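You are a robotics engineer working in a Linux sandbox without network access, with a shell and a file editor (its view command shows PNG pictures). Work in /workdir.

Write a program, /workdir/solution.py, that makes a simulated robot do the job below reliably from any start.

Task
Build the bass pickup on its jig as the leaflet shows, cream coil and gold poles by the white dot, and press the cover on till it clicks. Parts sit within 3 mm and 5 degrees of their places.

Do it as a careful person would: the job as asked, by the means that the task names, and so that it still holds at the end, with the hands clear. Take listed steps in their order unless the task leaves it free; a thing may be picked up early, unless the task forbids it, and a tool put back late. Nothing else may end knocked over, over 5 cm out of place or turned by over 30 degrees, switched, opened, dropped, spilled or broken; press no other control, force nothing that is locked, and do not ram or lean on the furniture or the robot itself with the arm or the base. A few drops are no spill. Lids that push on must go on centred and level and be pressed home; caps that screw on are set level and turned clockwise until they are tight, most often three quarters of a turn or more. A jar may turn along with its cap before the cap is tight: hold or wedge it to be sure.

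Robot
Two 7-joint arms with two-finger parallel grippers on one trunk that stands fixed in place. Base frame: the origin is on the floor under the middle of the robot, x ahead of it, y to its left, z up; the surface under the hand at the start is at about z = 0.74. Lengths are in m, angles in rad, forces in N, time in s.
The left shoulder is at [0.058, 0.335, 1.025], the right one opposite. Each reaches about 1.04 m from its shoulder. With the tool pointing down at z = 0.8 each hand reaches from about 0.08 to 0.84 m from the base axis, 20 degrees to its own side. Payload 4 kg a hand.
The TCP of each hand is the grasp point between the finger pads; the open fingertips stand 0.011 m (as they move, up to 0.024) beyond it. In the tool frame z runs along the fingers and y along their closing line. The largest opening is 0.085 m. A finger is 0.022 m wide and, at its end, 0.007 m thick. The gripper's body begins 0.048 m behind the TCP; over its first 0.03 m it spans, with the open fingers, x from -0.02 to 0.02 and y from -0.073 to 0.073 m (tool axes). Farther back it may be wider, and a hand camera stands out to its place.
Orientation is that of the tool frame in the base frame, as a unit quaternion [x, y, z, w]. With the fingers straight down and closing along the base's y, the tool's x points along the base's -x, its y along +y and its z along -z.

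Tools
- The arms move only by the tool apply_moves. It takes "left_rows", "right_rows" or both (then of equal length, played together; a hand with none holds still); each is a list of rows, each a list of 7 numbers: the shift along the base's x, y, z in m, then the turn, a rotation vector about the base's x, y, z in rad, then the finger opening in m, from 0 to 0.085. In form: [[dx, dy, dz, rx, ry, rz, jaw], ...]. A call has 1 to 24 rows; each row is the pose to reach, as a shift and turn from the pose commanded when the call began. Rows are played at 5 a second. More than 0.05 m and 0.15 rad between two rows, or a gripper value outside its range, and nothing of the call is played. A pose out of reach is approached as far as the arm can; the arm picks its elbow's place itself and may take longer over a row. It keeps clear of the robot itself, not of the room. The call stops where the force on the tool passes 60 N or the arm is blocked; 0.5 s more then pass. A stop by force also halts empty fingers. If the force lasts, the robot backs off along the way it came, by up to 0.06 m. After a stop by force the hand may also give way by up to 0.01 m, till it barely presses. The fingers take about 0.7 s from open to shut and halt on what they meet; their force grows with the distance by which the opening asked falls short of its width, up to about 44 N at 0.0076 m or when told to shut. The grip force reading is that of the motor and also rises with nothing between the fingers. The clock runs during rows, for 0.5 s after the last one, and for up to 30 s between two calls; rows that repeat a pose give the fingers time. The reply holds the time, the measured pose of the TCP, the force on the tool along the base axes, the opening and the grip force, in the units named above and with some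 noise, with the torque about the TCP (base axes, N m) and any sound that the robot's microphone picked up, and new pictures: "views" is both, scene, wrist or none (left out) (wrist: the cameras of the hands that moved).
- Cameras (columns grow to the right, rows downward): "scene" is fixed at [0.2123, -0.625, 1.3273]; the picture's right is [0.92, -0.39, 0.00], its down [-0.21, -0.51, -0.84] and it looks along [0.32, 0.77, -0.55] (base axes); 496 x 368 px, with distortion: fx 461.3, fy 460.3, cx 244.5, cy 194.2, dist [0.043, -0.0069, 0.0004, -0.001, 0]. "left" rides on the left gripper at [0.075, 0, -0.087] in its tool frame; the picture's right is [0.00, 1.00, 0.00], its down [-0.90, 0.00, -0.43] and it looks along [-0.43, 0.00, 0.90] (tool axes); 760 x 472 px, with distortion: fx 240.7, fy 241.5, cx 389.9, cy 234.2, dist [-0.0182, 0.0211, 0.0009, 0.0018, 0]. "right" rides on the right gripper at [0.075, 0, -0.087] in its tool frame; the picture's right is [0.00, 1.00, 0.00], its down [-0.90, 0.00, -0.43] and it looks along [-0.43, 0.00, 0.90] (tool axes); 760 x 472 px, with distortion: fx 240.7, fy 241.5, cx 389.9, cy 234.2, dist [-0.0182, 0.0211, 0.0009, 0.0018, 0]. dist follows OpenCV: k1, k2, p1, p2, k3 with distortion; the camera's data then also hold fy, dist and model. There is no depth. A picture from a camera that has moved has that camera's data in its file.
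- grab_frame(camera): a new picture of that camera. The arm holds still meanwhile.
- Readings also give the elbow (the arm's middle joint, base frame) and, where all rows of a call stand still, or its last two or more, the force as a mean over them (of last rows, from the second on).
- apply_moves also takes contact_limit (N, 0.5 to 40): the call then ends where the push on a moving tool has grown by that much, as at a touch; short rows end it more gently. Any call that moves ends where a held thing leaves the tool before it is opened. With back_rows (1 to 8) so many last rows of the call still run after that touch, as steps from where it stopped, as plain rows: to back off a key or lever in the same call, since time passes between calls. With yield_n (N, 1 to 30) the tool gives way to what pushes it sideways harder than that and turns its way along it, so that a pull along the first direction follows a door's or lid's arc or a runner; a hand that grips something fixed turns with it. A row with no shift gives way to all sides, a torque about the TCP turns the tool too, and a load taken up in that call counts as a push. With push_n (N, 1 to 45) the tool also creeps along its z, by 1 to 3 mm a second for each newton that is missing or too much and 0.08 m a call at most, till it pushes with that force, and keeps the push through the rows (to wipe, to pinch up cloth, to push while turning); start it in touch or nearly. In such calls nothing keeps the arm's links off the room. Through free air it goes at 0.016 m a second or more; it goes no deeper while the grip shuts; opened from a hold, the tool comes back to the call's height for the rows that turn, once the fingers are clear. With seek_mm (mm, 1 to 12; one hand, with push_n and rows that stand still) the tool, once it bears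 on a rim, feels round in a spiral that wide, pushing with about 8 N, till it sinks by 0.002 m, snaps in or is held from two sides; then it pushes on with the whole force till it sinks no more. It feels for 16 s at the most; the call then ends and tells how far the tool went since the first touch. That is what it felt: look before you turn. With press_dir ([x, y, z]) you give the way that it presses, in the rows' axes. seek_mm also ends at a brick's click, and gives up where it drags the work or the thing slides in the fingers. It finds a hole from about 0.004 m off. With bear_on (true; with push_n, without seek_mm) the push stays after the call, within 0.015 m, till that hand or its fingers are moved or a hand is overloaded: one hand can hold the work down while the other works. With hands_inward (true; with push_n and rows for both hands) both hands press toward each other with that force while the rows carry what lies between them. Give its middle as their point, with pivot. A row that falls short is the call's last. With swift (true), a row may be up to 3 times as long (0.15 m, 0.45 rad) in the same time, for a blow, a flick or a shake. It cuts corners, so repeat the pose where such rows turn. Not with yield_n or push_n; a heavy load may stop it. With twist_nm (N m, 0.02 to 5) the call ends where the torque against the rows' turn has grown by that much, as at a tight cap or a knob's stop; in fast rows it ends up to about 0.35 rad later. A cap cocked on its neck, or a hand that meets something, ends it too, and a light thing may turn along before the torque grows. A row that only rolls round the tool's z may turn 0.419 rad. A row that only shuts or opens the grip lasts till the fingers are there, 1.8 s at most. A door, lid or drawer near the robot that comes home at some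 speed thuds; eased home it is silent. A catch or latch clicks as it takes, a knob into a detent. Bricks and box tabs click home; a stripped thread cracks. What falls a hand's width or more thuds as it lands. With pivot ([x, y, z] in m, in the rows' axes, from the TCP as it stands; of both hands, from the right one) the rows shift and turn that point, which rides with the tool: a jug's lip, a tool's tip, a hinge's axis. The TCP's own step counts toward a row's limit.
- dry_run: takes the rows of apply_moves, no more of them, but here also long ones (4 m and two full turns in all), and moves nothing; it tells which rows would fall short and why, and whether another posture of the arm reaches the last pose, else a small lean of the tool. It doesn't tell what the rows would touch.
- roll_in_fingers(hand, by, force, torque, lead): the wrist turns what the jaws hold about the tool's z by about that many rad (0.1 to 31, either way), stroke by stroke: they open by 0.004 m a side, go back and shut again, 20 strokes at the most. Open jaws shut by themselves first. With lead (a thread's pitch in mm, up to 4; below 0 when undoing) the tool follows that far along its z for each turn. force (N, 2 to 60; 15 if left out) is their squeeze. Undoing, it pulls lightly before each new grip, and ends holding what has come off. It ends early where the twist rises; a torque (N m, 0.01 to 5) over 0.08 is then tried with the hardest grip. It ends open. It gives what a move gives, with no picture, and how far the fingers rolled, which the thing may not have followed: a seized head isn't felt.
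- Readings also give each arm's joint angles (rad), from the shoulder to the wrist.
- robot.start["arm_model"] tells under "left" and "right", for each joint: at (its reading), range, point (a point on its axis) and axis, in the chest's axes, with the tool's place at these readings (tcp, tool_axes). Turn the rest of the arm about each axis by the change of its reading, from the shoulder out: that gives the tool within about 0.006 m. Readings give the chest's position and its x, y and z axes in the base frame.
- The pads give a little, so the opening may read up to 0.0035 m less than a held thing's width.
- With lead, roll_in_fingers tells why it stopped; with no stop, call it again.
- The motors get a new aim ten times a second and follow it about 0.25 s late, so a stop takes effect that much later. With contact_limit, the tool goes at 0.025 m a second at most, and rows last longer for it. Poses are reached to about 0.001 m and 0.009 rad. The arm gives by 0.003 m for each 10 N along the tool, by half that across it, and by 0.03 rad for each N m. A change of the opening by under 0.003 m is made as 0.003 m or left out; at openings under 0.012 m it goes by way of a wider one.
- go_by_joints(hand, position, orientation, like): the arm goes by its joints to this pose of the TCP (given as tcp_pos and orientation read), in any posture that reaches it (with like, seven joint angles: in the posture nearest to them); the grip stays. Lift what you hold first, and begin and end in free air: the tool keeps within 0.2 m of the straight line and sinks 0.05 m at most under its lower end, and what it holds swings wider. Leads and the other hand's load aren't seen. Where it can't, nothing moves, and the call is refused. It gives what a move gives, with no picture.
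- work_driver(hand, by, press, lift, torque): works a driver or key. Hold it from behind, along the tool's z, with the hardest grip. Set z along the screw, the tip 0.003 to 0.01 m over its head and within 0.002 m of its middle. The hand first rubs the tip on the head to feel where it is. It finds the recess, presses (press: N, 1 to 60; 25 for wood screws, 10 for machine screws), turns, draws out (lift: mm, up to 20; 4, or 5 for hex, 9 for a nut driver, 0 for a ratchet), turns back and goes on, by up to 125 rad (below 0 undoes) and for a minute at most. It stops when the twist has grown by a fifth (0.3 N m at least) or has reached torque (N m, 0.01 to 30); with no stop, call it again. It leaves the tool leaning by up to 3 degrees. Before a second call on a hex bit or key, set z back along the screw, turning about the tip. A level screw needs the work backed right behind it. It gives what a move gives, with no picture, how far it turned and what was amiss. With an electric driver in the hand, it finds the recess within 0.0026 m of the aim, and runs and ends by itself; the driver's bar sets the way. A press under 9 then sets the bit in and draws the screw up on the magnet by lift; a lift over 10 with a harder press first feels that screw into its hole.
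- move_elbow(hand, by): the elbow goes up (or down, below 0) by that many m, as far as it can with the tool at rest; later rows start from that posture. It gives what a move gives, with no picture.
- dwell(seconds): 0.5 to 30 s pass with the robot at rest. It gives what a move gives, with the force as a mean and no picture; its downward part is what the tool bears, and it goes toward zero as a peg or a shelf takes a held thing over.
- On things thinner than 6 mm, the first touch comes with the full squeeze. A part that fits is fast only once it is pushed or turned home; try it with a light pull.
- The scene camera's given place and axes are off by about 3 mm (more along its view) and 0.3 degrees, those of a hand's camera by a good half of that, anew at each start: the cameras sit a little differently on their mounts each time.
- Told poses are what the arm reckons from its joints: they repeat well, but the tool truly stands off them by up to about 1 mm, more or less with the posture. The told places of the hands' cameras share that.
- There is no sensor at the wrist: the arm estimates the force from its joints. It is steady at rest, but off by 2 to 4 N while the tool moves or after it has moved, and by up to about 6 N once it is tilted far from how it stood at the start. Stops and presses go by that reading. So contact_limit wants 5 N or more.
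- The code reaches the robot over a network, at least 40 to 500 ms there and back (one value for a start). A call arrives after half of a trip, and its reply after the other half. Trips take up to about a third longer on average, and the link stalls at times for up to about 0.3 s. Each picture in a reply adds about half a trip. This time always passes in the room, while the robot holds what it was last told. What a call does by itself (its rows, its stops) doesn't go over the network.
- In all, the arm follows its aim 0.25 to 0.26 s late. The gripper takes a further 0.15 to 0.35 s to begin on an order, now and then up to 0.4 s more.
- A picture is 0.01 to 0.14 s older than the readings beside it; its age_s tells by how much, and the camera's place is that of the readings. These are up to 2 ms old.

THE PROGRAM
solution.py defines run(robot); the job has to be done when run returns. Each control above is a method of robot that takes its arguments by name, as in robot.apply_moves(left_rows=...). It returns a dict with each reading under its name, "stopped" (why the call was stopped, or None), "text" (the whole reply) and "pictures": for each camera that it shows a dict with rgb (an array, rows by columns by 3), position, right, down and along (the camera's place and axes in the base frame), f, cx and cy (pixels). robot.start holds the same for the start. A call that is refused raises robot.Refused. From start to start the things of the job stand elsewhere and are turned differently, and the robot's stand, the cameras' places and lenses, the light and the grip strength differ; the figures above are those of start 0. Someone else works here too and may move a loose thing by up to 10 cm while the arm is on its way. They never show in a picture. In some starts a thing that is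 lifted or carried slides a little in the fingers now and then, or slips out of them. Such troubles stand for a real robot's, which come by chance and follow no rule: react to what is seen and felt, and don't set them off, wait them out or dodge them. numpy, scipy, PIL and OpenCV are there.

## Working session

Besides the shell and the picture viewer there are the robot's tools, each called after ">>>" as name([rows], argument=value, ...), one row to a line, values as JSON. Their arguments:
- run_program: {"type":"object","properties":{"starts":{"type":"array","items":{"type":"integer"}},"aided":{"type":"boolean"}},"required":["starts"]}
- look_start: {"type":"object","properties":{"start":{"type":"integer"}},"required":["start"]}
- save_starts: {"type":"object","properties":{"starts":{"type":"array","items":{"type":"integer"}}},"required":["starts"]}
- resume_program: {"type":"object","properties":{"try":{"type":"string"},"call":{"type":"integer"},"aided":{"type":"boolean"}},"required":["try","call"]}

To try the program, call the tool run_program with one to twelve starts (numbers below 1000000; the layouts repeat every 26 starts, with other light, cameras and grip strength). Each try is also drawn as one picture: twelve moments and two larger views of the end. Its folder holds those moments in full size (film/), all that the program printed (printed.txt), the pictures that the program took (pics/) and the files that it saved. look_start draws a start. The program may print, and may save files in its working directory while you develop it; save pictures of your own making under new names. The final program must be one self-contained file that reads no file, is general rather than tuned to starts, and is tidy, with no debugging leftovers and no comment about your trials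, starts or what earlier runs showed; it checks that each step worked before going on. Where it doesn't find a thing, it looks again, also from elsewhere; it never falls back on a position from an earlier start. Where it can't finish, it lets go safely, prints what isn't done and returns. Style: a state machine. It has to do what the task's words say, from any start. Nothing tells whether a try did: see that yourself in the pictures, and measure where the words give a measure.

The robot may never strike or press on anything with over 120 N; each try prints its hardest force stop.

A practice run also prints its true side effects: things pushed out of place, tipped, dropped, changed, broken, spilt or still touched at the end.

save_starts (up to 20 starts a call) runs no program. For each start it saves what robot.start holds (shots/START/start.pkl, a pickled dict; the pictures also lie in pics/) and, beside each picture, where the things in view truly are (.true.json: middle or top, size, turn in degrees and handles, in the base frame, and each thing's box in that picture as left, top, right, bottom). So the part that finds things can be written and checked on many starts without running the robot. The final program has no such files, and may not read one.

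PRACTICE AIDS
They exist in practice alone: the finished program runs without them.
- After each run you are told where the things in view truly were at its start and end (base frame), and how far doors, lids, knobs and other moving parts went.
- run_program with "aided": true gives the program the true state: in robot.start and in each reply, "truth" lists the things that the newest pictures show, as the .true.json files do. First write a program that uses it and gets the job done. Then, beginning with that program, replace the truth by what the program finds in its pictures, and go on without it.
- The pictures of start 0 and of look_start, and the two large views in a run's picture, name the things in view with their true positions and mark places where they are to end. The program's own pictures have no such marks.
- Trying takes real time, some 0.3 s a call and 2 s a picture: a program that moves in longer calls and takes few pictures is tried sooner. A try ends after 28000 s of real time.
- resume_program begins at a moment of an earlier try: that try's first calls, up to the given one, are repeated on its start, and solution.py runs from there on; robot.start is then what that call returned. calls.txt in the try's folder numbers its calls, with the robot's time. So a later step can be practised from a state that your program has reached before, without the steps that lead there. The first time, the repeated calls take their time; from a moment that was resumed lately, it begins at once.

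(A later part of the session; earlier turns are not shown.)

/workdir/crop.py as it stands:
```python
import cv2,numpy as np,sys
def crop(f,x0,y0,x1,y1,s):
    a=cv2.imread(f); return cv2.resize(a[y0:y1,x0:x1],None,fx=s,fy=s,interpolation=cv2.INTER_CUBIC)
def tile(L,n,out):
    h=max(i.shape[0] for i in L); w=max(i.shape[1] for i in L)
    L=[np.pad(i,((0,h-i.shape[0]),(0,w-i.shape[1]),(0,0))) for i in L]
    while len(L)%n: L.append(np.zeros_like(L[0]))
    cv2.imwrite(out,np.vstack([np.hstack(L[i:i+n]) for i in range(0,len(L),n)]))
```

View /workdir/runs/043_start127/film.png

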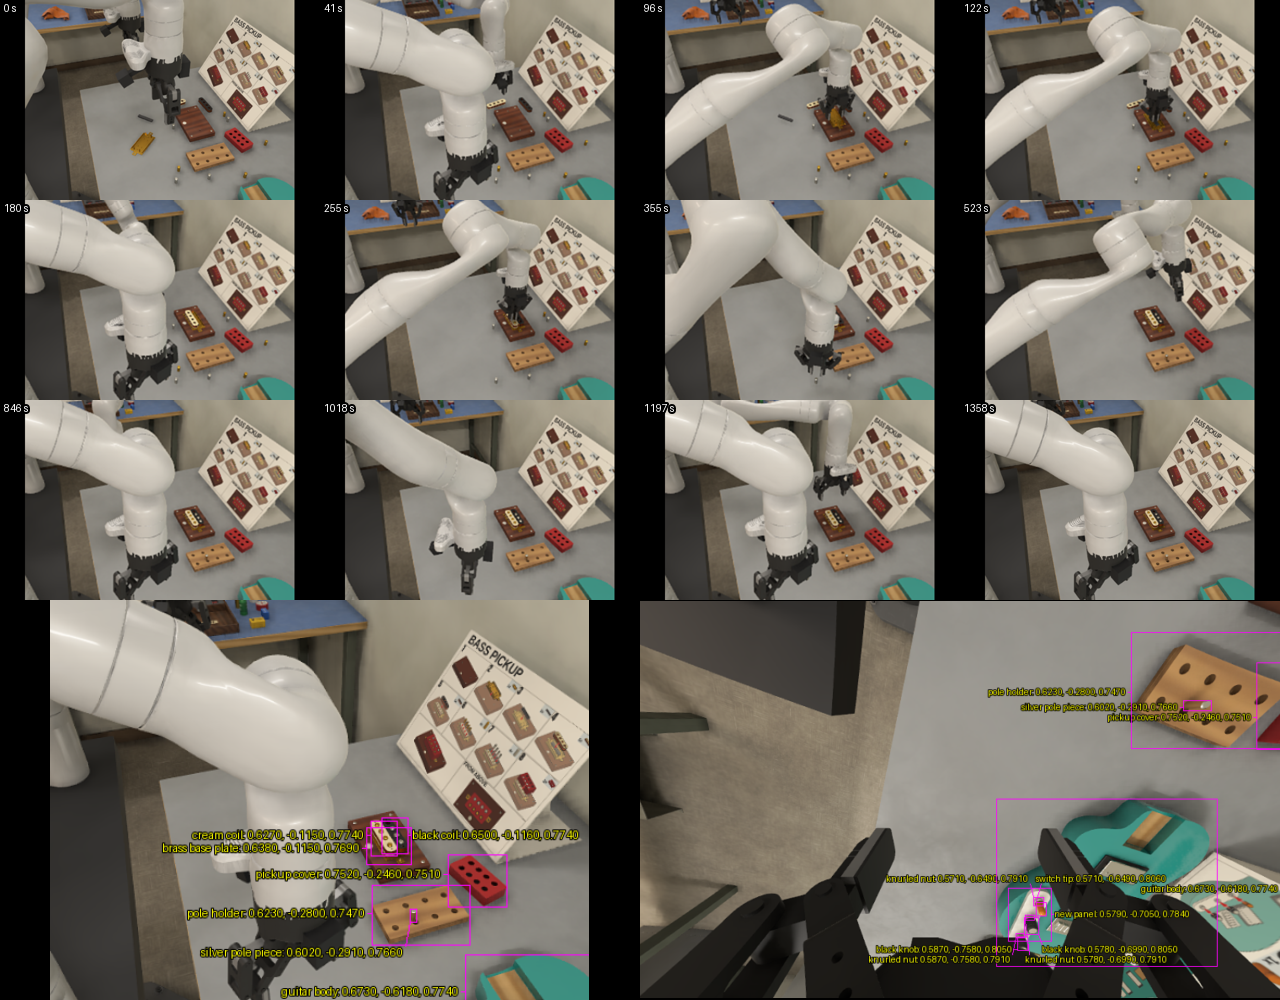

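```bash
cd /workdir; cp solution.py bak/solution_043.py; mkdir -p bak/043 && cp p[1-7]_*.py bak/043/; ls runs/043_start127 runs/043_start127/pics | head -30; ls runs/043_start127/pics | wc -l; ls runs/043_start131/pics | wc -l; cat dv.py dev_load.py; cat runs/043_start127/pics/*_left.json | head -40
```

```text
runs/043_start127:
calls.txt
film
film.png
pics
printed.txt
solution.py

runs/043_start127/pics:
000_left.json
000_left.png
000_right.json
000_right.png
000_scene.json
000_scene.png
001_left.json
001_left.png
001_right.json
001_right.png
002_left.json
002_left.png
002_right.json
002_right.png
003_left.json
003_left.png
003_right.json
003_right.png
005_left.json
005_left.png
005_right.json
648
262
import sys,time
exec(''.join(open(f).read() for f in sorted(__import__('glob').glob('/workdir/p[1-8]_*.py'))))
S=sys.modules[__name__]
from dev_load import *
from crop import tile
SH={s.name:s for s in (JIG,HOLDER,PLATE,BAR,CREAM,BLACK,COVER,GOLD,SILVER,*LAID_FLAT)}
def load(d):
    H,V=load_run(S,glob.glob(f'/workdir/runs/{d}*')[0])
    for v in V:
        h=FakeHand(v.hand.name); h.mount=v.meta['mount']; h.told_mount=v.hand.told_mount; v.hand=h
    return V
def show(v,items=(),box=(240,130,540,400),s=2):
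    x0,y0,x1,y1=box
    im=cv2.resize(np.clip(v.rgb[y0:y1,x0:x1,::-1]*1.2,0,255).astype(np.uint8),None,fx=s,fy=s,interpolation=cv2.INTER_CUBIC)
    for k,(sh,pl) in enumerate(items):
        _,px,_=edges_in(v,sh,pl,v.clear)
        for u in px: cv2.circle(im,tuple(np.round(((u-(x0,y0)+.5)*s-.5)*8).astype(int)),6,((0,255,0),(255,0,255),(255,255,0))[k%3],-1,cv2.LINE_AA,3)
    cv2.putText(im,f'{v.tag} {v.meta["step"]} {v.hand.name[0]}',(4,16),0,.55,(255,255,255),1)
    return im
if __name__=='__main__':
    V=load(sys.argv[1]); idx=eval('np.r_['+sys.argv[2]+']'); s=float(sys.argv[3]) if len(sys.argv)>3 else 1.5
    bx=eval(sys.argv[4]) if len(sys.argv)>4 else (240,130,540,400)
    tile([show(V[i],s=s,box=bx) for i in idx],min(len(idx),int(1800/((bx[2]-bx[0])*s))),'/workdir/v/a.png')
import pickle,json,glob,cv2,numpy as np,os
class FakeHand:
    def __init__(s,name): s.name=name; s.side=1 if name=='left' else -1; s.mount=None
def load_run(S,d,mount=False):
    import functools
    if not hasattr(S.View,'rgb'):
        S.View.rgb=functools.cached_property(lambda v: cv2.imread(v.file)[...,::-1].astype(np.float32)); S.View.rgb.__set_name__(S.View,'rgb')
    meta=pickle.load(open(d+'/views.pkl','rb'))
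    J=[(f,json.load(open(f))) for f in sorted(glob.glob(d+'/pics/*.json'),key=lambda f:int(os.path.basename(f).split('_')[0])) if 'true' not in f and 'scene' not in f]
    H={n:FakeHand(n) for n in('left','right')}; V=[]; used=set()
    for m in meta:
        f,j=next((f,j) for f,j in J if f not in used and m['hand'] in os.path.basename(f) and np.allclose(j['position'],m['position'],atol=1e-6)); used.add(f)
        j=dict(j); j['rgb']=np.zeros((1,1,3))
        h=H[m['hand']]; h.tool=m['tool']; h.width=m['width']
        if h.mount is None: h.mount=h.told_mount=S.inverse(h.tool)@S.camera_pose(j)
        if mount: h.mount=m['mount']
        v=S.View(j,h); del v.rgb; v.meta=m; v.tag=m['tag']; v.file=f[:-5]+'.png'; V.append(v)
    return H,V
def layout(n):
    import re
    out=[];on=False
    for l in open('/workdir/lst.txt'):
        if l.startswith('=='): on=int(l.split()[1])==n%26; continue
        if on:
            m=re.match(r'\s*(.*?) (\[.*?\]) (\[.*?\]) (\S+) (\S+)',l); out.append((m[1],np.array(eval(m[2])),float(m[4]),float(m[5])))
    return out
{"position": [0.3802, 0.0587, 1.0745], "right": [0.0012, 1.0, -0.0008], "down": [0.9018, -0.0007, 0.4322], "along": [0.4322, -0.0012, -0.9018], "f": 240.7, "cx": 389.9, "cy": 234.2, "fy": 241.5, "dist": [-0.0182, 0.0211, 0.0009, 0.0018, 0], "model": "radial", "age_s": 0.032}{"position": [0.347, 0.2819, 0.962], "right": [-0.2581, 0.9662, -0.0008], "down": [0.8725, 0.2335, 0.4292], "along": [0.4148, 0.11, -0.9032], "f": 240.7, "cx": 389.9, "cy": 234.2, "fy": 241.5, "dist": [-0.0182, 0.0211, 0.0009, 0.0018, 0], "model": "radial", "age_s": 0.029}{"position": [0.4878, 0.2818, 0.9624], "right": [-0.2578, 0.9662, -0.0004], "down": [0.8731, 0.2331, 0.4282], "along": [0.4138, 0.1101, -0.9036], "f": 240.7, "cx": 389.9, "cy": 234.2,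 "fy": 241.5, "dist": [-0.0182, 0.0211, 0.0009, 0.0018, 0], "model": "radial", "age_s": 0.025}{"position": [0.6316, 0.2816, 0.9465], "right": [-0.2523, 0.9662, -0.0533], "down": [0.7694, 0.2336, 0.5945], "along": [0.5869, 0.1089, -0.8024], "f": 240.7, "cx": 389.9, "cy": 234.2, "fy": 241.5, "dist": [-0.0182, 0.0211, 0.0009, 0.0018, 0], "model": "radial", "age_s": 0.044}{"position": [0.631, 0.0814, 0.946], "right": [-0.2525, 0.9661, -0.0532], "down": [0.7686, 0.2336, 0.5957], "along": [0.5879, 0.1095, -0.8015], "f": 240.7, "cx": 389.9, "cy": 234.2, "fy": 241.5, "dist": [-0.0182, 0.0211, 0.0009, 0.0018, 0], "model": "radial", "age_s": 0.035}{"position": [0.4865, 0.0818, 0.962], "right": [-0.2588, 0.966, -0.0017], "down": [0.8687, 0.2335, 0.4369], "along": [0.4224, 0.1117, -0.8995], "f": 240.7, "cx": 389.9, "cy": 234.2, "fy": 241.5, "dist": [-0.0182, 0.0211, 0.0009, 0.0018, 0], "model": "radial", "age_s": 0.031}{"position": [0.346, 0.0815, 0.9621], "right": [-0.2586, 0.966, -0.0014], "down": [0.8685, 0.2331, 0.4375], "along": [0.4229, 0.1119, -0.8992], "f": 240.7, "cx": 389.9, "cy": 234.2, "fy": 241.5, "dist": [-0.0182, 0.0211, 0.0009, 0.0018, 0], "model": "radial", "age_s": 0.051}{"position": [0.5697, -0.0901, 0.9022], "right": [-0.2589, 0.9659, 0.0], "down": [0.8688, 0.2329, 0.437], "along": [0.4222, 0.1132, -0.8995], "f": 240.7, "cx": 389.9, "cy": 234.2, "fy": 241.5, "dist": [-0.0182, 0.0211, 0.0009, 0.0018, 0], "model": "radial", "age_s": 0.051}{"position": [0.6351, -0.1365, 0.9025], "right": [-1.0, -0.0014, -0.001], "down": [-0.0017, 0.9035, 0.4286], "along": [0.0003, 0.4286, -0.9035], "f": 240.7, "cx": 389.9, "cy": 234.2, "fy": 241.5, "dist": [-0.0182, 0.0211, 0.0009, 0.0018, 0], "model": "radial", "age_s": 0.033}{"position": [0.6553, -0.1161, 0.9025], "right": [-0.0005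, -1.0, 0.0022], "down": [-0.9034, 0.0013, 0.4289], "along": [-0.4289, -0.0018, -0.9034], "f": 240.7, "cx": 389.9, "cy": 234.2, "fy": 241.5, "dist": [-0.0182, 0.0211, 0.0009, 0.0018, 0], "model": "radial", "age_s": 0.03}{"position": [0.5648, -0.1361, 0.9572], "right": [-1.0, -0.0007, -0.0028], "down": [-0.0018, 0.9039, 0.4278], "along": [0.0022, 0.4278, -0.9039], "f": 240.7, "cx": 389.9, "cy": 234.2, "fy": 241.5, "dist": [-0.0182, 0.0211, 0.0009, 0.0018, 0], "model": "radial", "age_s": 0.034}{"position": [0.7301, -0.0497, 0.9202], "right": [-0.9957, -0.0929, -0.0022], "down": [-0.0929, 0.9957, -0.0106], "along": [0.0033, -0.0103, -1.0], "f": 240.7, "cx": 389.9, "cy": 234.2, "fy": 241.5, "dist": [-0.0182, 0.0211, 0.0009, 0.0018, 0], "model": "radial", "age_s": 0.049}{"position": [0.3475, 0.281, 0.9629], "right": [-0.2593, 0.9659, 0.0028], "down": [0.8739, 0.2333, 0.4265], "along": [0.4113, 0.113, -0.9045], "f": 240.7, "cx": 389.9, "cy": 234.2, "fy": 241.5, "dist": [-0.0182, 0.0211, 0.0009, 0.0018, 0], "model": "radial", "age_s": 0.049}{"position": [0.4881, 0.2807, 0.9632], "right": [-0.2592, 0.9658, 0.0029], "down": [0.8743, 0.2333, 0.4256], "along": [0.4103, 0.1129, -0.905], "f": 240.7, "cx": 389.9, "cy": 234.2, "fy": 241.5, "dist": [-0.0182, 0.0211, 0.0009, 0.0018, 0], "model": "radial", "age_s": 0.035}{"position": [0.6318, 0.2815, 0.9472], "right": [-0.2554, 0.9655, -0.0495], "down": [0.7696, 0.2341, 0.594], "along": [0.5851, 0.1136, -0.8029], "f": 240.7, "cx": 389.9, "cy": 234.2, "fy": 241.5, "dist": [-0.0182, 0.0211, 0.0009, 0.0018, 0], "model": "radial", "age_s": 0.032}{"position": [0.6311, 0.0803, 0.9465], "right": [-0.2568, 0.9652, -0.0496], "down": [0.7687, 0.235, 0.5949], "along": [0.5858, 0.1146, -0.8023], "f": 240.7, "cx": 389.9, "cy": 234.2, "fy": 241.5, "dist":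 [-0.0182, 0.0211, 0.0009, 0.0018, 0], "model": "radial", "age_s": 0.046}{"position": [0.4869, 0.081, 0.9631], "right": [-0.2614, 0.9653, -0.0005], "down": [0.8704, 0.236, 0.4322], "along": [0.4172, 0.1125, -0.9018], "f": 240.7, "cx": 389.9, "cy": 234.2, "fy": 241.5, "dist": [-0.0182, 0.0211, 0.0009, 0.0018, 0], "model": "radial", "age_s": 0.049}{"position": [0.3464, 0.0806, 0.9628], "right": [-0.2609, 0.9654, -0.0005], "down": [0.8699, 0.2353, 0.4335], "along": [0.4186, 0.1126, -0.9012], "f": 240.7, "cx": 389.9, "cy": 234.2, "fy": 241.5, "dist": [-0.0182, 0.0211, 0.0009, 0.0018, 0], "model": "radial", "age_s": 0.055}{"position": [0.3476, 0.2812, 0.9627], "right": [-0.2609, 0.9654, -0.0006], "down": [0.8722, 0.236, 0.4285], "along": [0.4138, 0.1113, -0.9035], "f": 240.7, "cx": 389.9, "cy": 234.2, "fy": 241.5, "dist": [-0.0182, 0.0211, 0.0009, 0.0018, 0], "model": "radial", "age_s": 0.038}{"position": [0.4874, 0.2807, 0.9629], "right": [-0.2606, 0.9654, -0.0007], "down": [0.873, 0.2359, 0.4269], "along": [0.4124, 0.1106, -0.9043], "f": 240.7, "cx": 389.9, "cy": 234.2, "fy": 241.5, "dist": [-0.0182, 0.0211, 0.0009, 0.0018, 0], "model": "radial", "age_s": 0.024}{"position": [0.6326, 0.28, 0.9471], "right": [-0.2575, 0.9651, -0.0485], "down": [0.7713, 0.2355, 0.5912], "along": [0.582, 0.1148, -0.805], "f": 240.7, "cx": 389.9, "cy": 234.2, "fy": 241.5, "dist": [-0.0182, 0.0211, 0.0009, 0.0018, 0], "model": "radial", "age_s": 0.04}{"position": [0.6315, 0.0805, 0.9473], "right": [-0.2581, 0.9649, -0.0482], "down": [0.7708, 0.2358, 0.5919], "along": [0.5825, 0.1156, -0.8046], "f": 240.7, "cx": 389.9, "cy": 234.2, "fy": 241.5, "dist": [-0.0182, 0.0211, 0.0009, 0.0018, 0], "model": "radial", "age_s": 0.035}{"position": [0.4869, 0.0809, 0.963], "right": [-0.2608, 0.9654, -0.0006],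 "down": [0.8717, 0.2357, 0.4297], "along": [0.415, 0.1115, -0.9029], "f": 240.7, "cx": 389.9, "cy": 234.2, "fy": 241.5, "dist": [-0.0182, 0.0211, 0.0009, 0.0018, 0], "model": "radial", "age_s": 0.054}{"position": [0.3466, 0.0814, 0.9629], "right": [-0.26, 0.9656, 0.001], "down": [0.8719, 0.2343, 0.4299], "along": [0.4149, 0.1125, -0.9029], "f": 240.7, "cx": 389.9, "cy": 234.2, "fy": 241.5, "dist": [-0.0182, 0.0211, 0.0009, 0.0018, 0], "model": "radial", "age_s": 0.037}{"position": [0.295, 0.3324, 0.9626], "right": [-0.5057, 0.8627, 0.0023], "down": [0.7801, 0.4561, 0.4283], "along": [0.3685, 0.2183, -0.9036], "f": 240.7, "cx": 389.9, "cy": 234.2, "fy": 241.5, "dist": [-0.0182, 0.0211, 0.0009, 0.0018, 0], "model": "radial", "age_s": 0.025}{"position": [0.4358, 0.332, 0.963], "right": [-0.506, 0.8625, 0.0027], "down": [0.7805, 0.4565, 0.4272], "along": [0.3672, 0.2183, -0.9042], "f": 240.7, "cx": 389.9, "cy": 234.2, "fy": 241.5, "dist": [-0.0182, 0.0211, 0.0009, 0.0018, 0], "model": "radial", "age_s": 0.031}{"position": [0.5794, 0.3325, 0.9481], "right": [-0.4945, 0.8631, -0.102], "down": [0.6803, 0.4574, 0.5727], "along": [0.5409, 0.2138, -0.8135], "f": 240.7, "cx": 389.9, "cy": 234.2, "fy": 241.5, "dist": [-0.0182, 0.0211, 0.0009, 0.0018, 0], "model": "radial", "age_s": 0.037}{"position": [0.5789, 0.1326, 0.9482], "right": [-0.495, 0.8629, -0.1021], "down": [0.6795, 0.4575, 0.5735], "along": [0.5416, 0.2145, -0.8128], "f": 240.7, "cx": 389.9, "cy": 234.2, "fy": 241.5, "dist": [-0.0182, 0.0211, 0.0009, 0.0018, 0], "model": "radial", "age_s": 0.048}{"position": [0.4348, 0.1328, 0.963], "right": [-0.5051, 0.863, -0.001], "down": [0.78, 0.457, 0.4273], "along": [0.3693, 0.215, -0.9041], "f": 240.7, "cx": 389.9, "cy": 234.2, "fy": 241.5, "dist": [-0.0182, 0.0211, 0.0009, 0.0018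, 0], "model": "radial", "age_s": 0.052}{"position": [0.2947, 0.1334, 0.9634], "right": [-0.5051, 0.8631, -0.002], "down": [0.7795, 0.4572, 0.4282], "along": [0.3705, 0.2148, -0.9037], "f": 240.7, "cx": 389.9, "cy": 234.2, "fy": 241.5, "dist": [-0.0182, 0.0211, 0.0009, 0.0018, 0], "model": "radial", "age_s": 0.038}{"position": [0.6511, -0.1265, 0.9225], "right": [-1.0, -0.0034, -0.0006], "down": [-0.0033, 0.9044, 0.4266], "along": [-0.0009, 0.4266, -0.9044], "f": 240.7, "cx": 389.9, "cy": 234.2, "fy": 241.5, "dist": [-0.0182, 0.0211, 0.0009, 0.0018, 0], "model": "radial", "age_s": 0.023}{"position": [0.5819, -0.1133, 0.9231], "right": [-1.0, -0.0014, -0.0031], "down": [-0.0026, 0.905, 0.4255], "along": [0.0022, 0.4255, -0.905], "f": 240.7, "cx": 389.9, "cy": 234.2, "fy": 241.5, "dist": [-0.0182, 0.0211, 0.0009, 0.0018, 0], "model": "radial", "age_s": 0.031}{"position": [0.6716, -0.0926, 0.9236], "right": [-1.0, -0.0026, -0.0022], "down": [-0.0032, 0.9049, 0.4256], "along": [0.0009, 0.4256, -0.9049], "f": 240.7, "cx": 389.9, "cy": 234.2, "fy": 241.5, "dist": [-0.0182, 0.0211, 0.0009, 0.0018, 0], "model": "radial", "age_s": 0.03}{"position": [0.6023, -0.174, 0.9236], "right": [-1.0, -0.0021, -0.0027], "down": [-0.0031, 0.9048, 0.4257], "along": [0.0015, 0.4258, -0.9048], "f": 240.7, "cx": 389.9, "cy": 234.2, "fy": 241.5, "dist": [-0.0182, 0.0211, 0.0009, 0.0018, 0], "model": "radial", "age_s": 0.055}{"position": [0.3216, 0.1993, 0.9627], "right": [-0.4229, 0.9062, 0.0012], "down": [0.8189, 0.3816, 0.4287], "along": [0.388, 0.1823, -0.9034], "f": 240.7, "cx": 389.9, "cy": 234.2, "fy": 241.5, "dist": [-0.0182, 0.0211, 0.0009, 0.0018, 0], "model": "radial", "age_s": 0.04}{"position": [0.4629, 0.1987, 0.9632], "right": [-0.4243, 0.9056, 0.0024], "down": [0.8187, 0.3825, 0.4284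], "along": [0.387, 0.1837, -0.9036], "f": 240.7, "cx": 389.9, "cy": 234.2, "fy": 241.5, "dist": [-0.0182, 0.0211, 0.0009, 0.0018, 0], "model": "radial", "age_s": 0.033}{"position": [0.607, 0.1981, 0.9477], "right": [-0.4168, 0.9052, -0.0822], "down": [0.7188, 0.3837, 0.5797], "along": [0.5563, 0.1825, -0.8107], "f": 240.7, "cx": 389.9, "cy": 234.2, "fy": 241.5, "dist": [-0.0182, 0.0211, 0.0009, 0.0018, 0], "model": "radial", "age_s": 0.029}{"position": [0.6057, -0.0014, 0.9479], "right": [-0.4168, 0.9052, -0.0824], "down": [0.7183, 0.3836, 0.5803], "along": [0.557, 0.1827, -0.8101], "f": 240.7, "cx": 389.9, "cy": 234.2, "fy": 241.5, "dist": [-0.0182, 0.0211, 0.0009, 0.0018, 0], "model": "radial", "age_s": 0.034}{"position": [0.4609, -0.0013, 0.9629], "right": [-0.4243, 0.9055, -0.0023], "down": [0.8167, 0.3836, 0.4311], "along": [0.3912, 0.181, -0.9023], "f": 240.7, "cx": 389.9, "cy": 234.2, "fy": 241.5, "dist": [-0.0182, 0.0211, 0.0009, 0.0018, 0], "model": "radial", "age_s": 0.036}{"position": [0.3217, -0.001, 0.9625], "right": [-0.4243, 0.9056, -0.0026], "down": [0.8166, 0.3838, 0.4312], "along": [0.3915, 0.1808, -0.9023], "f": 240.7, "cx": 389.9, "cy": 234.2, "fy": 241.5, "dist": [-0.0182, 0.0211, 0.0009, 0.0018, 0], "model": "radial", "age_s": 0.056}{"position": [0.3475, 0.2806, 0.9628], "right": [-0.2615, 0.9652, -0.0012], "down": [0.8713, 0.2366, 0.4298], "along": [0.4152, 0.1114, -0.9029], "f": 240.7, "cx": 389.9, "cy": 234.2, "fy": 241.5, "dist": [-0.0182, 0.0211, 0.0009, 0.0018, 0], "model": "radial", "age_s": 0.029}{"position": [0.4878, 0.2812, 0.963], "right": [-0.2621, 0.9651, -0.0011], "down": [0.8718, 0.2372, 0.4286], "along": [0.4139, 0.1114, -0.9035], "f": 240.7, "cx": 389.9, "cy": 234.2, "fy": 241.5, "dist": [-0.0182, 0.0211, 0.0009, 0.0018, 0], "model":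 "radial", "age_s": 0.045}{"position": [0.632, 0.2806, 0.9468], "right": [-0.2555, 0.9656, -0.048], "down": [0.7706, 0.2334, 0.5931], "along": [0.5839, 0.1145, -0.8037], "f": 240.7, "cx": 389.9, "cy": 234.2, "fy": 241.5, "dist": [-0< truncated 10688 characters >7, "cx": 389.9, "cy": 234.2, "fy": 241.5, "dist": [-0.0182, 0.0211, 0.0009, 0.0018, 0], "model": "radial", "age_s": 0.03}{"position": [0.321, 0.1996, 0.9626], "right": [-0.4253, 0.9051, -0.0049], "down": [0.8174, 0.3865, 0.4271], "along": [0.3884, 0.1777, -0.9042], "f": 240.7, "cx": 389.9, "cy": 234.2, "fy": 241.5, "dist": [-0.0182, 0.0211, 0.0009, 0.0018, 0], "model": "radial", "age_s": 0.036}{"position": [0.4627, 0.1993, 0.9634], "right": [-0.4262, 0.9046, -0.0027], "down": [0.8181, 0.3867, 0.4258], "along": [0.3862, 0.1792, -0.9048], "f": 240.7, "cx": 389.9, "cy": 234.2, "fy": 241.5, "dist": [-0.0182, 0.0211, 0.0009, 0.0018, 0], "model": "radial", "age_s": 0.042}{"position": [0.6063, 0.1982, 0.9472], "right": [-0.4175, 0.9048, -0.0835], "down": [0.716, 0.3842, 0.5828], "along": [0.5594, 0.1835, -0.8083], "f": 240.7, "cx": 389.9, "cy": 234.2, "fy": 241.5, "dist": [-0.0182, 0.0211, 0.0009, 0.0018, 0], "model": "radial", "age_s": 0.045}{"position": [0.6056, -0.002, 0.9475], "right": [-0.4173, 0.905, -0.0828], "down": [0.7166, 0.3837, 0.5825], "along": [0.559, 0.1838, -0.8086], "f": 240.7, "cx": 389.9, "cy": 234.2, "fy": 241.5, "dist": [-0.0182, 0.0211, 0.0009, 0.0018, 0], "model": "radial", "age_s": 0.032}{"position": [0.4612, -0.001, 0.9635], "right": [-0.4247, 0.9054, 0.0017], "down": [0.8177, 0.3828, 0.4298], "along": [0.3884, 0.1839, -0.9029], "f": 240.7, "cx": 389.9, "cy": 234.2, "fy": 241.5, "dist": [-0.0182, 0.0211, 0.0009, 0.0018, 0], "model": "radial", "age_s": 0.035}{"position": [0.3218, -0.0016, 0.9624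], "right": [-0.4243, 0.9055, 0.0017], "down": [0.8176, 0.3823, 0.4307], "along": [0.3893, 0.184, -0.9025], "f": 240.7, "cx": 389.9, "cy": 234.2, "fy": 241.5, "dist": [-0.0182, 0.0211, 0.0009, 0.0018, 0], "model": "radial", "age_s": 0.031}{"position": [0.3471, 0.281, 0.9627], "right": [-0.2604, 0.9655, -0.0042], "down": [0.8719, 0.237, 0.4287], "along": [0.4149, 0.1079, -0.9034], "f": 240.7, "cx": 389.9, "cy": 234.2, "fy": 241.5, "dist": [-0.0182, 0.0211, 0.0009, 0.0018, 0], "model": "radial", "age_s": 0.038}{"position": [0.4873, 0.2817, 0.9626], "right": [-0.2607, 0.9654, -0.0041], "down": [0.8723, 0.2374, 0.4275], "along": [0.4137, 0.1079, -0.904], "f": 240.7, "cx": 389.9, "cy": 234.2, "fy": 241.5, "dist": [-0.0182, 0.0211, 0.0009, 0.0018, 0], "model": "radial", "age_s": 0.054}{"position": [0.6313, 0.2809, 0.9468], "right": [-0.2576, 0.9648, -0.0521], "down": [0.7702, 0.2375, 0.592], "along": [0.5835, 0.1123, -0.8043], "f": 240.7, "cx": 389.9, "cy": 234.2, "fy": 241.5, "dist": [-0.0182, 0.0211, 0.0009, 0.0018, 0], "model": "radial", "age_s": 0.036}{"position": [0.6315, 0.0814, 0.9473], "right": [-0.258, 0.9647, -0.0531], "down": [0.769, 0.2382, 0.5932], "along": [0.5849, 0.1123, -0.8033], "f": 240.7, "cx": 389.9, "cy": 234.2, "fy": 241.5, "dist": [-0.0182, 0.0211, 0.0009, 0.0018, 0], "model": "radial", "age_s": 0.04}{"position": [0.4865, 0.0804, 0.9627], "right": [-0.2617, 0.9652, -0.0001], "down": [0.8717, 0.2364, 0.4292], "along": [0.4143, 0.1123, -0.9032], "f": 240.7, "cx": 389.9, "cy": 234.2, "fy": 241.5, "dist": [-0.0182, 0.0211, 0.0009, 0.0018, 0], "model": "radial", "age_s": 0.033}{"position": [0.3472, 0.081, 0.9629], "right": [-0.2617, 0.9651, -0.0008], "down": [0.8711, 0.2364, 0.4304], "along": [0.4155, 0.1119, -0.9027], "f": 240.7, "cx": 389.9, "cy": 234.2, "fy":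 241.5, "dist": [-0.0182, 0.0211, 0.0009, 0.0018, 0], "model": "radial", "age_s": 0.036}{"position": [0.6515, -0.1267, 0.9229], "right": [-1.0, -0.0026, -0.0006], "down": [-0.0026, 0.9059, 0.4236], "along": [-0.0006, 0.4236, -0.9059], "f": 240.7, "cx": 389.9, "cy": 234.2, "fy": 241.5, "dist": [-0.0182, 0.0211, 0.0009, 0.0018, 0], "model": "radial", "age_s": 0.042}{"position": [0.5818, -0.1137, 0.9237], "right": [-1.0, -0.0007, -0.0015], "down": [-0.0012, 0.9064, 0.4224], "along": [0.001, 0.4224, -0.9064], "f": 240.7, "cx": 389.9, "cy": 234.2, "fy": 241.5, "dist": [-0.0182, 0.0211, 0.0009, 0.0018, 0], "model": "radial", "age_s": 0.053}{"position": [0.672, -0.0932, 0.9226], "right": [-1.0, -0.0032, -0.0008], "down": [-0.0033, 0.9047, 0.426], "along": [-0.0006, 0.426, -0.9047], "f": 240.7, "cx": 389.9, "cy": 234.2, "fy": 241.5, "dist": [-0.0182, 0.0211, 0.0009, 0.0018, 0], "model": "radial", "age_s": 0.055}{"position": [0.6026, -0.1745, 0.9232], "right": [-1.0, -0.0027, -0.0018], "down": [-0.0031, 0.9045, 0.4264], "along": [0.0005, 0.4264, -0.9045], "f": 240.7, "cx": 389.9, "cy": 234.2, "fy": 241.5, "dist": [-0.0182, 0.0211, 0.0009, 0.0018, 0], "model": "radial", "age_s": 0.037}{"position": [0.2957, 0.3325, 0.9635], "right": [-0.5057, 0.8627, 0.0016], "down": [0.7786, 0.4556, 0.4317], "along": [0.3716, 0.2195, -0.9021], "f": 240.7, "cx": 389.9, "cy": 234.2, "fy": 241.5, "dist": [-0.0182, 0.0211, 0.0009, 0.0018, 0], "model": "radial", "age_s": 0.038}{"position": [0.4353, 0.332, 0.9633], "right": [-0.5062, 0.8624, 0.0023], "down": [0.779, 0.4561, 0.4301], "along": [0.37, 0.2195, -0.9028], "f": 240.7, "cx": 389.9, "cy": 234.2, "fy": 241.5, "dist": [-0.0182, 0.0211, 0.0009, 0.0018, 0], "model": "radial", "age_s": 0.048}{"position": [0.5786, 0.3333, 0.9492], "right": [-0.4928, 0.8645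, -0.0996], "down": [0.6812, 0.4544, 0.574], "along": [0.5415, 0.215, -0.8128], "f": 240.7, "cx": 389.9, "cy": 234.2, "fy": 241.5, "dist": [-0.0182, 0.0211, 0.0009, 0.0018, 0], "model": "radial", "age_s": 0.051}{"position": [0.579, 0.1337, 0.9492], "right": [-0.4927, 0.8646, -0.0991], "down": [0.6817, 0.4542, 0.5736], "along": [0.5409, 0.215, -0.8131], "f": 240.7, "cx": 389.9, "cy": 234.2, "fy": 241.5, "dist": [-0.0182, 0.0211, 0.0009, 0.0018, 0], "model": "radial", "age_s": 0.048}{"position": [0.4341, 0.1329, 0.9627], "right": [-0.5029, 0.8643, 0.0001], "down": [0.7792, 0.4532, 0.4328], "along": [0.374, 0.2178, -0.9015], "f": 240.7, "cx": 389.9, "cy": 234.2, "fy": 241.5, "dist": [-0.0182, 0.0211, 0.0009, 0.0018, 0], "model": "radial", "age_s": 0.03}{"position": [0.2948, 0.1318, 0.9629], "right": [-0.5024, 0.8646, 0.0011], "down": [0.78, 0.4527, 0.4322], "along": [0.3731, 0.2179, -0.9018], "f": 240.7, "cx": 389.9, "cy": 234.2, "fy": 241.5, "dist": [-0.0182, 0.0211, 0.0009, 0.0018, 0], "model": "radial", "age_s": 0.037}{"position": [0.3216, 0.1983, 0.9628], "right": [-0.4235, 0.906, 0.0019], "down": [0.819, 0.3819, 0.4282], "along": [0.3872, 0.1829, -0.9037], "f": 240.7, "cx": 389.9, "cy": 234.2, "fy": 241.5, "dist": [-0.0182, 0.0211, 0.0009, 0.0018, 0], "model": "radial", "age_s": 0.023}{"position": [0.4625, 0.1982, 0.9633], "right": [-0.4238, 0.9057, 0.002], "down": [0.8191, 0.3822, 0.4278], "along": [0.3867, 0.1829, -0.9039], "f": 240.7, "cx": 389.9, "cy": 234.2, "fy": 241.5, "dist": [-0.0182, 0.0211, 0.0009, 0.0018, 0], "model": "radial", "age_s": 0.047}{"position": [0.606, 0.1985, 0.9474], "right": [-0.4158, 0.9055, -0.0843], "down": [0.7186, 0.3839, 0.5799], "along": [0.5575, 0.1805, -0.8103], "f": 240.7, "cx": 389.9, "cy": 234.2, "fy": 241.5, "dist": [-0.0182, 0.0211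, 0.0009, 0.0018, 0], "model": "radial", "age_s": 0.043}{"position": [0.6064, -0.0005, 0.9479], "right": [-0.4155, 0.9056, -0.0849], "down": [0.7183, 0.3839, 0.5802], "along": [0.5581, 0.1801, -0.81], "f": 240.7, "cx": 389.9, "cy": 234.2, "fy": 241.5, "dist": [-0.0182, 0.0211, 0.0009, 0.0018, 0], "model": "radial", "age_s": 0.027}{"position": [0.4617, -0.0018, 0.9635], "right": [-0.4239, 0.9058, 0.0008], "down": [0.8189, 0.3829, 0.4274], "along": [0.3868, 0.1818, -0.904], "f": 240.7, "cx": 389.9, "cy": 234.2, "fy": 241.5, "dist": [-0.0182, 0.0211, 0.0009, 0.0018, 0], "model": "radial", "age_s": 0.039}{"position": [0.3219, -0.0012, 0.9631], "right": [-0.4236, 0.9058, 0.0002], "down": [0.8187, 0.3828, 0.428], "along": [0.3876, 0.1815, -0.9038], "f": 240.7, "cx": 389.9, "cy": 234.2, "fy": 241.5, "dist": [-0.0182, 0.0211, 0.0009, 0.0018, 0], "model": "radial", "age_s": 0.053}{"position": [0.6515, -0.1272, 0.9234], "right": [-1.0, -0.0042, -0.0017], "down": [-0.0045, 0.904, 0.4275], "along": [-0.0002, 0.4275, -0.904], "f": 240.7, "cx": 389.9, "cy": 234.2, "fy": 241.5, "dist": [-0.0182, 0.0211, 0.0009, 0.0018, 0], "model": "radial", "age_s": 0.036}{"position": [0.5815, -0.1142, 0.9233], "right": [-1.0, -0.0029, -0.0029], "down": [-0.0039, 0.9046, 0.4263], "along": [0.0014, 0.4263, -0.9046], "f": 240.7, "cx": 389.9, "cy": 234.2, "fy": 241.5, "dist": [-0.0182, 0.0211, 0.0009, 0.0018, 0], "model": "radial", "age_s": 0.047}{"position": [0.6727, -0.0933, 0.9225], "right": [-1.0, -0.0039, -0.0004], "down": [-0.0037, 0.904, 0.4275], "along": [-0.0012, 0.4275, -0.904], "f": 240.7, "cx": 389.9, "cy": 234.2, "fy": 241.5, "dist": [-0.0182, 0.0211, 0.0009, 0.0018, 0], "model": "radial", "age_s": 0.055}{"position": [0.6027, -0.1743, 0.9231], "right": [-1.0, -0.0034, -0.0024], "down": [-0.0041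, 0.904, 0.4275], "along": [0.0007, 0.4275, -0.904], "f": 240.7, "cx": 389.9, "cy": 234.2, "fy": 241.5, "dist": [-0.0182, 0.0211, 0.0009, 0.0018, 0], "model": "radial", "age_s": 0.052}{"position": [0.3471, 0.2814, 0.9639], "right": [-0.2625, 0.9649, -0.0045], "down": [0.8721, 0.2392, 0.4269], "along": [0.413, 0.1082, -0.9043], "f": 240.7, "cx": 389.9, "cy": 234.2, "fy": 241.5, "dist": [-0.0182, 0.0211, 0.0009, 0.0018, 0], "model": "radial", "age_s": 0.056}{"position": [0.4879, 0.2812, 0.9631], "right": [-0.2639, 0.9646, -0.0023], "down": [0.8728, 0.2398, 0.4251], "along": [0.4106, 0.1102, -0.9052], "f": 240.7, "cx": 389.9, "cy": 234.2, "fy": 241.5, "dist": [-0.0182, 0.0211, 0.0009, 0.0018, 0], "model": "radial", "age_s": 0.042}{"position": [0.6324, 0.2804, 0.9477], "right": [-0.26, 0.9643, -0.05], "down": [0.7714, 0.2386, 0.5899], "along": [0.5808, 0.1149, -0.806], "f": 240.7, "cx": 389.9, "cy": 234.2, "fy": 241.5, "dist": [-0.0182, 0.0211, 0.0009, 0.0018, 0], "model": "radial", "age_s": 0.028}{"position": [0.6309, 0.0808, 0.9468], "right": [-0.2592, 0.9645, -0.0508], "down": [0.7682, 0.2377, 0.5945], "along": [0.5854, 0.1151, -0.8026], "f": 240.7, "cx": 389.9, "cy": 234.2, "fy": 241.5, "dist": [-0.0182, 0.0211, 0.0009, 0.0018, 0], "model": "radial", "age_s": 0.026}{"position": [0.4865, 0.08, 0.9623], "right": [-0.2648, 0.9643, 0.0027], "down": [0.8695, 0.2375, 0.4331], "along": [0.4169, 0.1171, -0.9014], "f": 240.7, "cx": 389.9, "cy": 234.2, "fy": 241.5, "dist": [-0.0182, 0.0211, 0.0009, 0.0018, 0], "model": "radial", "age_s": 0.032}{"position": [0.3474, 0.0804, 0.9625], "right": [-0.2638, 0.9646, 0.0018], "down": [0.8703, 0.2372, 0.4318], "along": [0.416, 0.1154, -0.902], "f": 240.7, "cx": 389.9, "cy": 234.2, "fy": 241.5, "dist": [-0.0182, 0.0211, 0.0009, 0.0018, 0], "model":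 "radial", "age_s": 0.028}{"position": [0.2951, 0.3332, 0.9633], "right": [-0.5038, 0.8638, 0.0013], "down": [0.7818, 0.4554, 0.426], "along": [0.3674, 0.2156, -0.9047], "f": 240.7, "cx": 389.9, "cy": 234.2, "fy": 241.5, "dist": [-0.0182, 0.0211, 0.0009, 0.0018, 0], "model": "radial", "age_s": 0.039}{"position": [0.4361, 0.3322, 0.963], "right": [-0.5039, 0.8637, 0.002], "down": [0.7824, 0.4554, 0.4248], "along": [0.366, 0.2157, -0.9052], "f": 240.7, "cx": 389.9, "cy": 234.2, "fy": 241.5, "dist": [-0.0182, 0.0211, 0.0009, 0.0018, 0], "model": "radial", "age_s": 0.025}{"position": [0.5792, 0.3326, 0.9484], "right": [-0.4967, 0.8623, -0.099], "down": [0.6789, 0.4571, 0.5746], "along": [0.5407, 0.2181, -0.8125], "f": 240.7, "cx": 389.9, "cy": 234.2, "fy": 241.5, "dist": [-0.0182, 0.0211, 0.0009, 0.0018, 0], "model": "radial", "age_s": 0.052}{"position": [0.5796, 0.1321, 0.9485], "right": [-0.4966, 0.8624, -0.0986], "down": [0.6787, 0.4567, 0.5752], "along": [0.5411, 0.2187, -0.812], "f": 240.7, "cx": 389.9, "cy": 234.2, "fy": 241.5, "dist": [-0.0182, 0.0211, 0.0009, 0.0018, 0], "model": "radial", "age_s": 0.056}{"position": [0.4346, 0.1328, 0.9629], "right": [-0.5059, 0.8626, -0.0015], "down": [0.7777, 0.4568, 0.432], "along": [0.3734, 0.2173, -0.9019], "f": 240.7, "cx": 389.9, "cy": 234.2, "fy": 241.5, "dist": [-0.0182, 0.0211, 0.0009, 0.0018, 0], "model": "radial", "age_s": 0.056}{"position": [0.2947, 0.133, 0.9624], "right": [-0.5054, 0.8629, -0.0017], "down": [0.7774, 0.4562, 0.4331], "along": [0.3744, 0.2175, -0.9014], "f": 240.7, "cx": 389.9, "cy": 234.2, "fy": 241.5, "dist": [-0.0182, 0.0211, 0.0009, 0.0018, 0], "model": "radial", "age_s": 0.042}{"position": [0.6515, -0.1267, 0.9228], "right": [-1.0, 0.0009, 0.0023], "down": [0.0018, 0.9034, 0.4287], "along": [-0.0016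, 0.4287, -0.9034], "f": 240.7, "cx": 389.9, "cy": 234.2, "fy": 241.5, "dist": [-0.0182, 0.0211, 0.0009, 0.0018, 0], "model": "radial", "age_s": 0.045}{"position": [0.5828, -0.1134, 0.9232], "right": [-1.0, -0.0044, -0.0004], "down": [-0.0042, 0.9052, 0.425], "along": [-0.0015, 0.425, -0.9052], "f": 240.7, "cx": 389.9, "cy": 234.2, "fy": 241.5, "dist": [-0.0182, 0.0211, 0.0009, 0.0018, 0], "model": "radial", "age_s": 0.049}{"position": [0.6733, -0.0929, 0.923], "right": [-1.0, -0.0061, 0.0024], "down": [-0.0045, 0.9049, 0.4257], "along": [-0.0049, 0.4257, -0.9049], "f": 240.7, "cx": 389.9, "cy": 234.2, "fy": 241.5, "dist": [-0.0182, 0.0211, 0.0009, 0.0018, 0], "model": "radial", "age_s": 0.034}{"position": [0.603, -0.1742, 0.9229], "right": [-1.0, -0.0054, -0.0004], "down": [-0.005, 0.9051, 0.4254], "along": [-0.0019, 0.4254, -0.9051], "f": 240.7, "cx": 389.9, "cy": 234.2, "fy": 241.5, "dist": [-0.0182, 0.0211, 0.0009, 0.0018, 0], "model": "radial", "age_s": 0.042}{"position": [0.3215, 0.1989, 0.9632], "right": [-0.4266, 0.9045, -0.0005], "down": [0.8156, 0.3849, 0.432], "along": [0.391, 0.1839, -0.9019], "f": 240.7, "cx": 389.9, "cy": 234.2, "fy": 241.5, "dist": [-0.0182, 0.0211, 0.0009, 0.0018, 0], "model": "radial", "age_s": 0.027}{"position": [0.4624, 0.1979, 0.9632], "right": [-0.4283, 0.9036, 0.001], "down": [0.8159, 0.3863, 0.4302], "along": [0.3883, 0.1851, -0.9028], "f": 240.7, "cx": 389.9, "cy": 234.2, "fy": 241.5, "dist": [-0.0182, 0.0211, 0.0009, 0.0018, 0], "model": "radial", "age_s": 0.033}{"position": [0.6062, 0.1987, 0.947], "right": [-0.4174, 0.9048, -0.085], "down": [0.7143, 0.3845, 0.5847], "along": [0.5617, 0.1834, -0.8067], "f": 240.7, "cx": 389.9, "cy": 234.2, "fy": 241.5, "dist": [-0.0182, 0.0211, 0.0009, 0.0018, 0], "model": "radial", "age_s": 0.036}{"position":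 [0.605, -0.0004, 0.9472], "right": [-0.4185, 0.9042, -0.0848], "down": [0.7138, 0.3852, 0.585], "along": [0.5616, 0.1842, -0.8066], "f": 240.7, "cx": 389.9, "cy": 234.2, "fy": 241.5, "dist": [-0.0182, 0.0211, 0.0009, 0.0018, 0], "model": "radial", "age_s": 0.05}{"position": [0.4617, -0.0009, 0.9631], "right": [-0.4263, 0.9046, -0.0012], "down": [0.817, 0.3855, 0.4288], "along": [0.3884, 0.1818, -0.9034], "f": 240.7, "cx": 389.9, "cy": 234.2, "fy": 241.5, "dist": [-0.0182, 0.0211, 0.0009, 0.0018, 0], "model": "radial", "age_s": 0.023}{"position": [0.3213, -0.0017, 0.9629], "right": [-0.4261, 0.9047, -0.0015], "down": [0.8169, 0.3853, 0.4293], "along": [0.3889, 0.1818, -0.9032], "f": 240.7, "cx": 389.9, "cy": 234.2, "fy": 241.5, "dist": [-0.0182, 0.0211, 0.0009, 0.0018, 0], "model": "radial", "age_s": 0.039}
```

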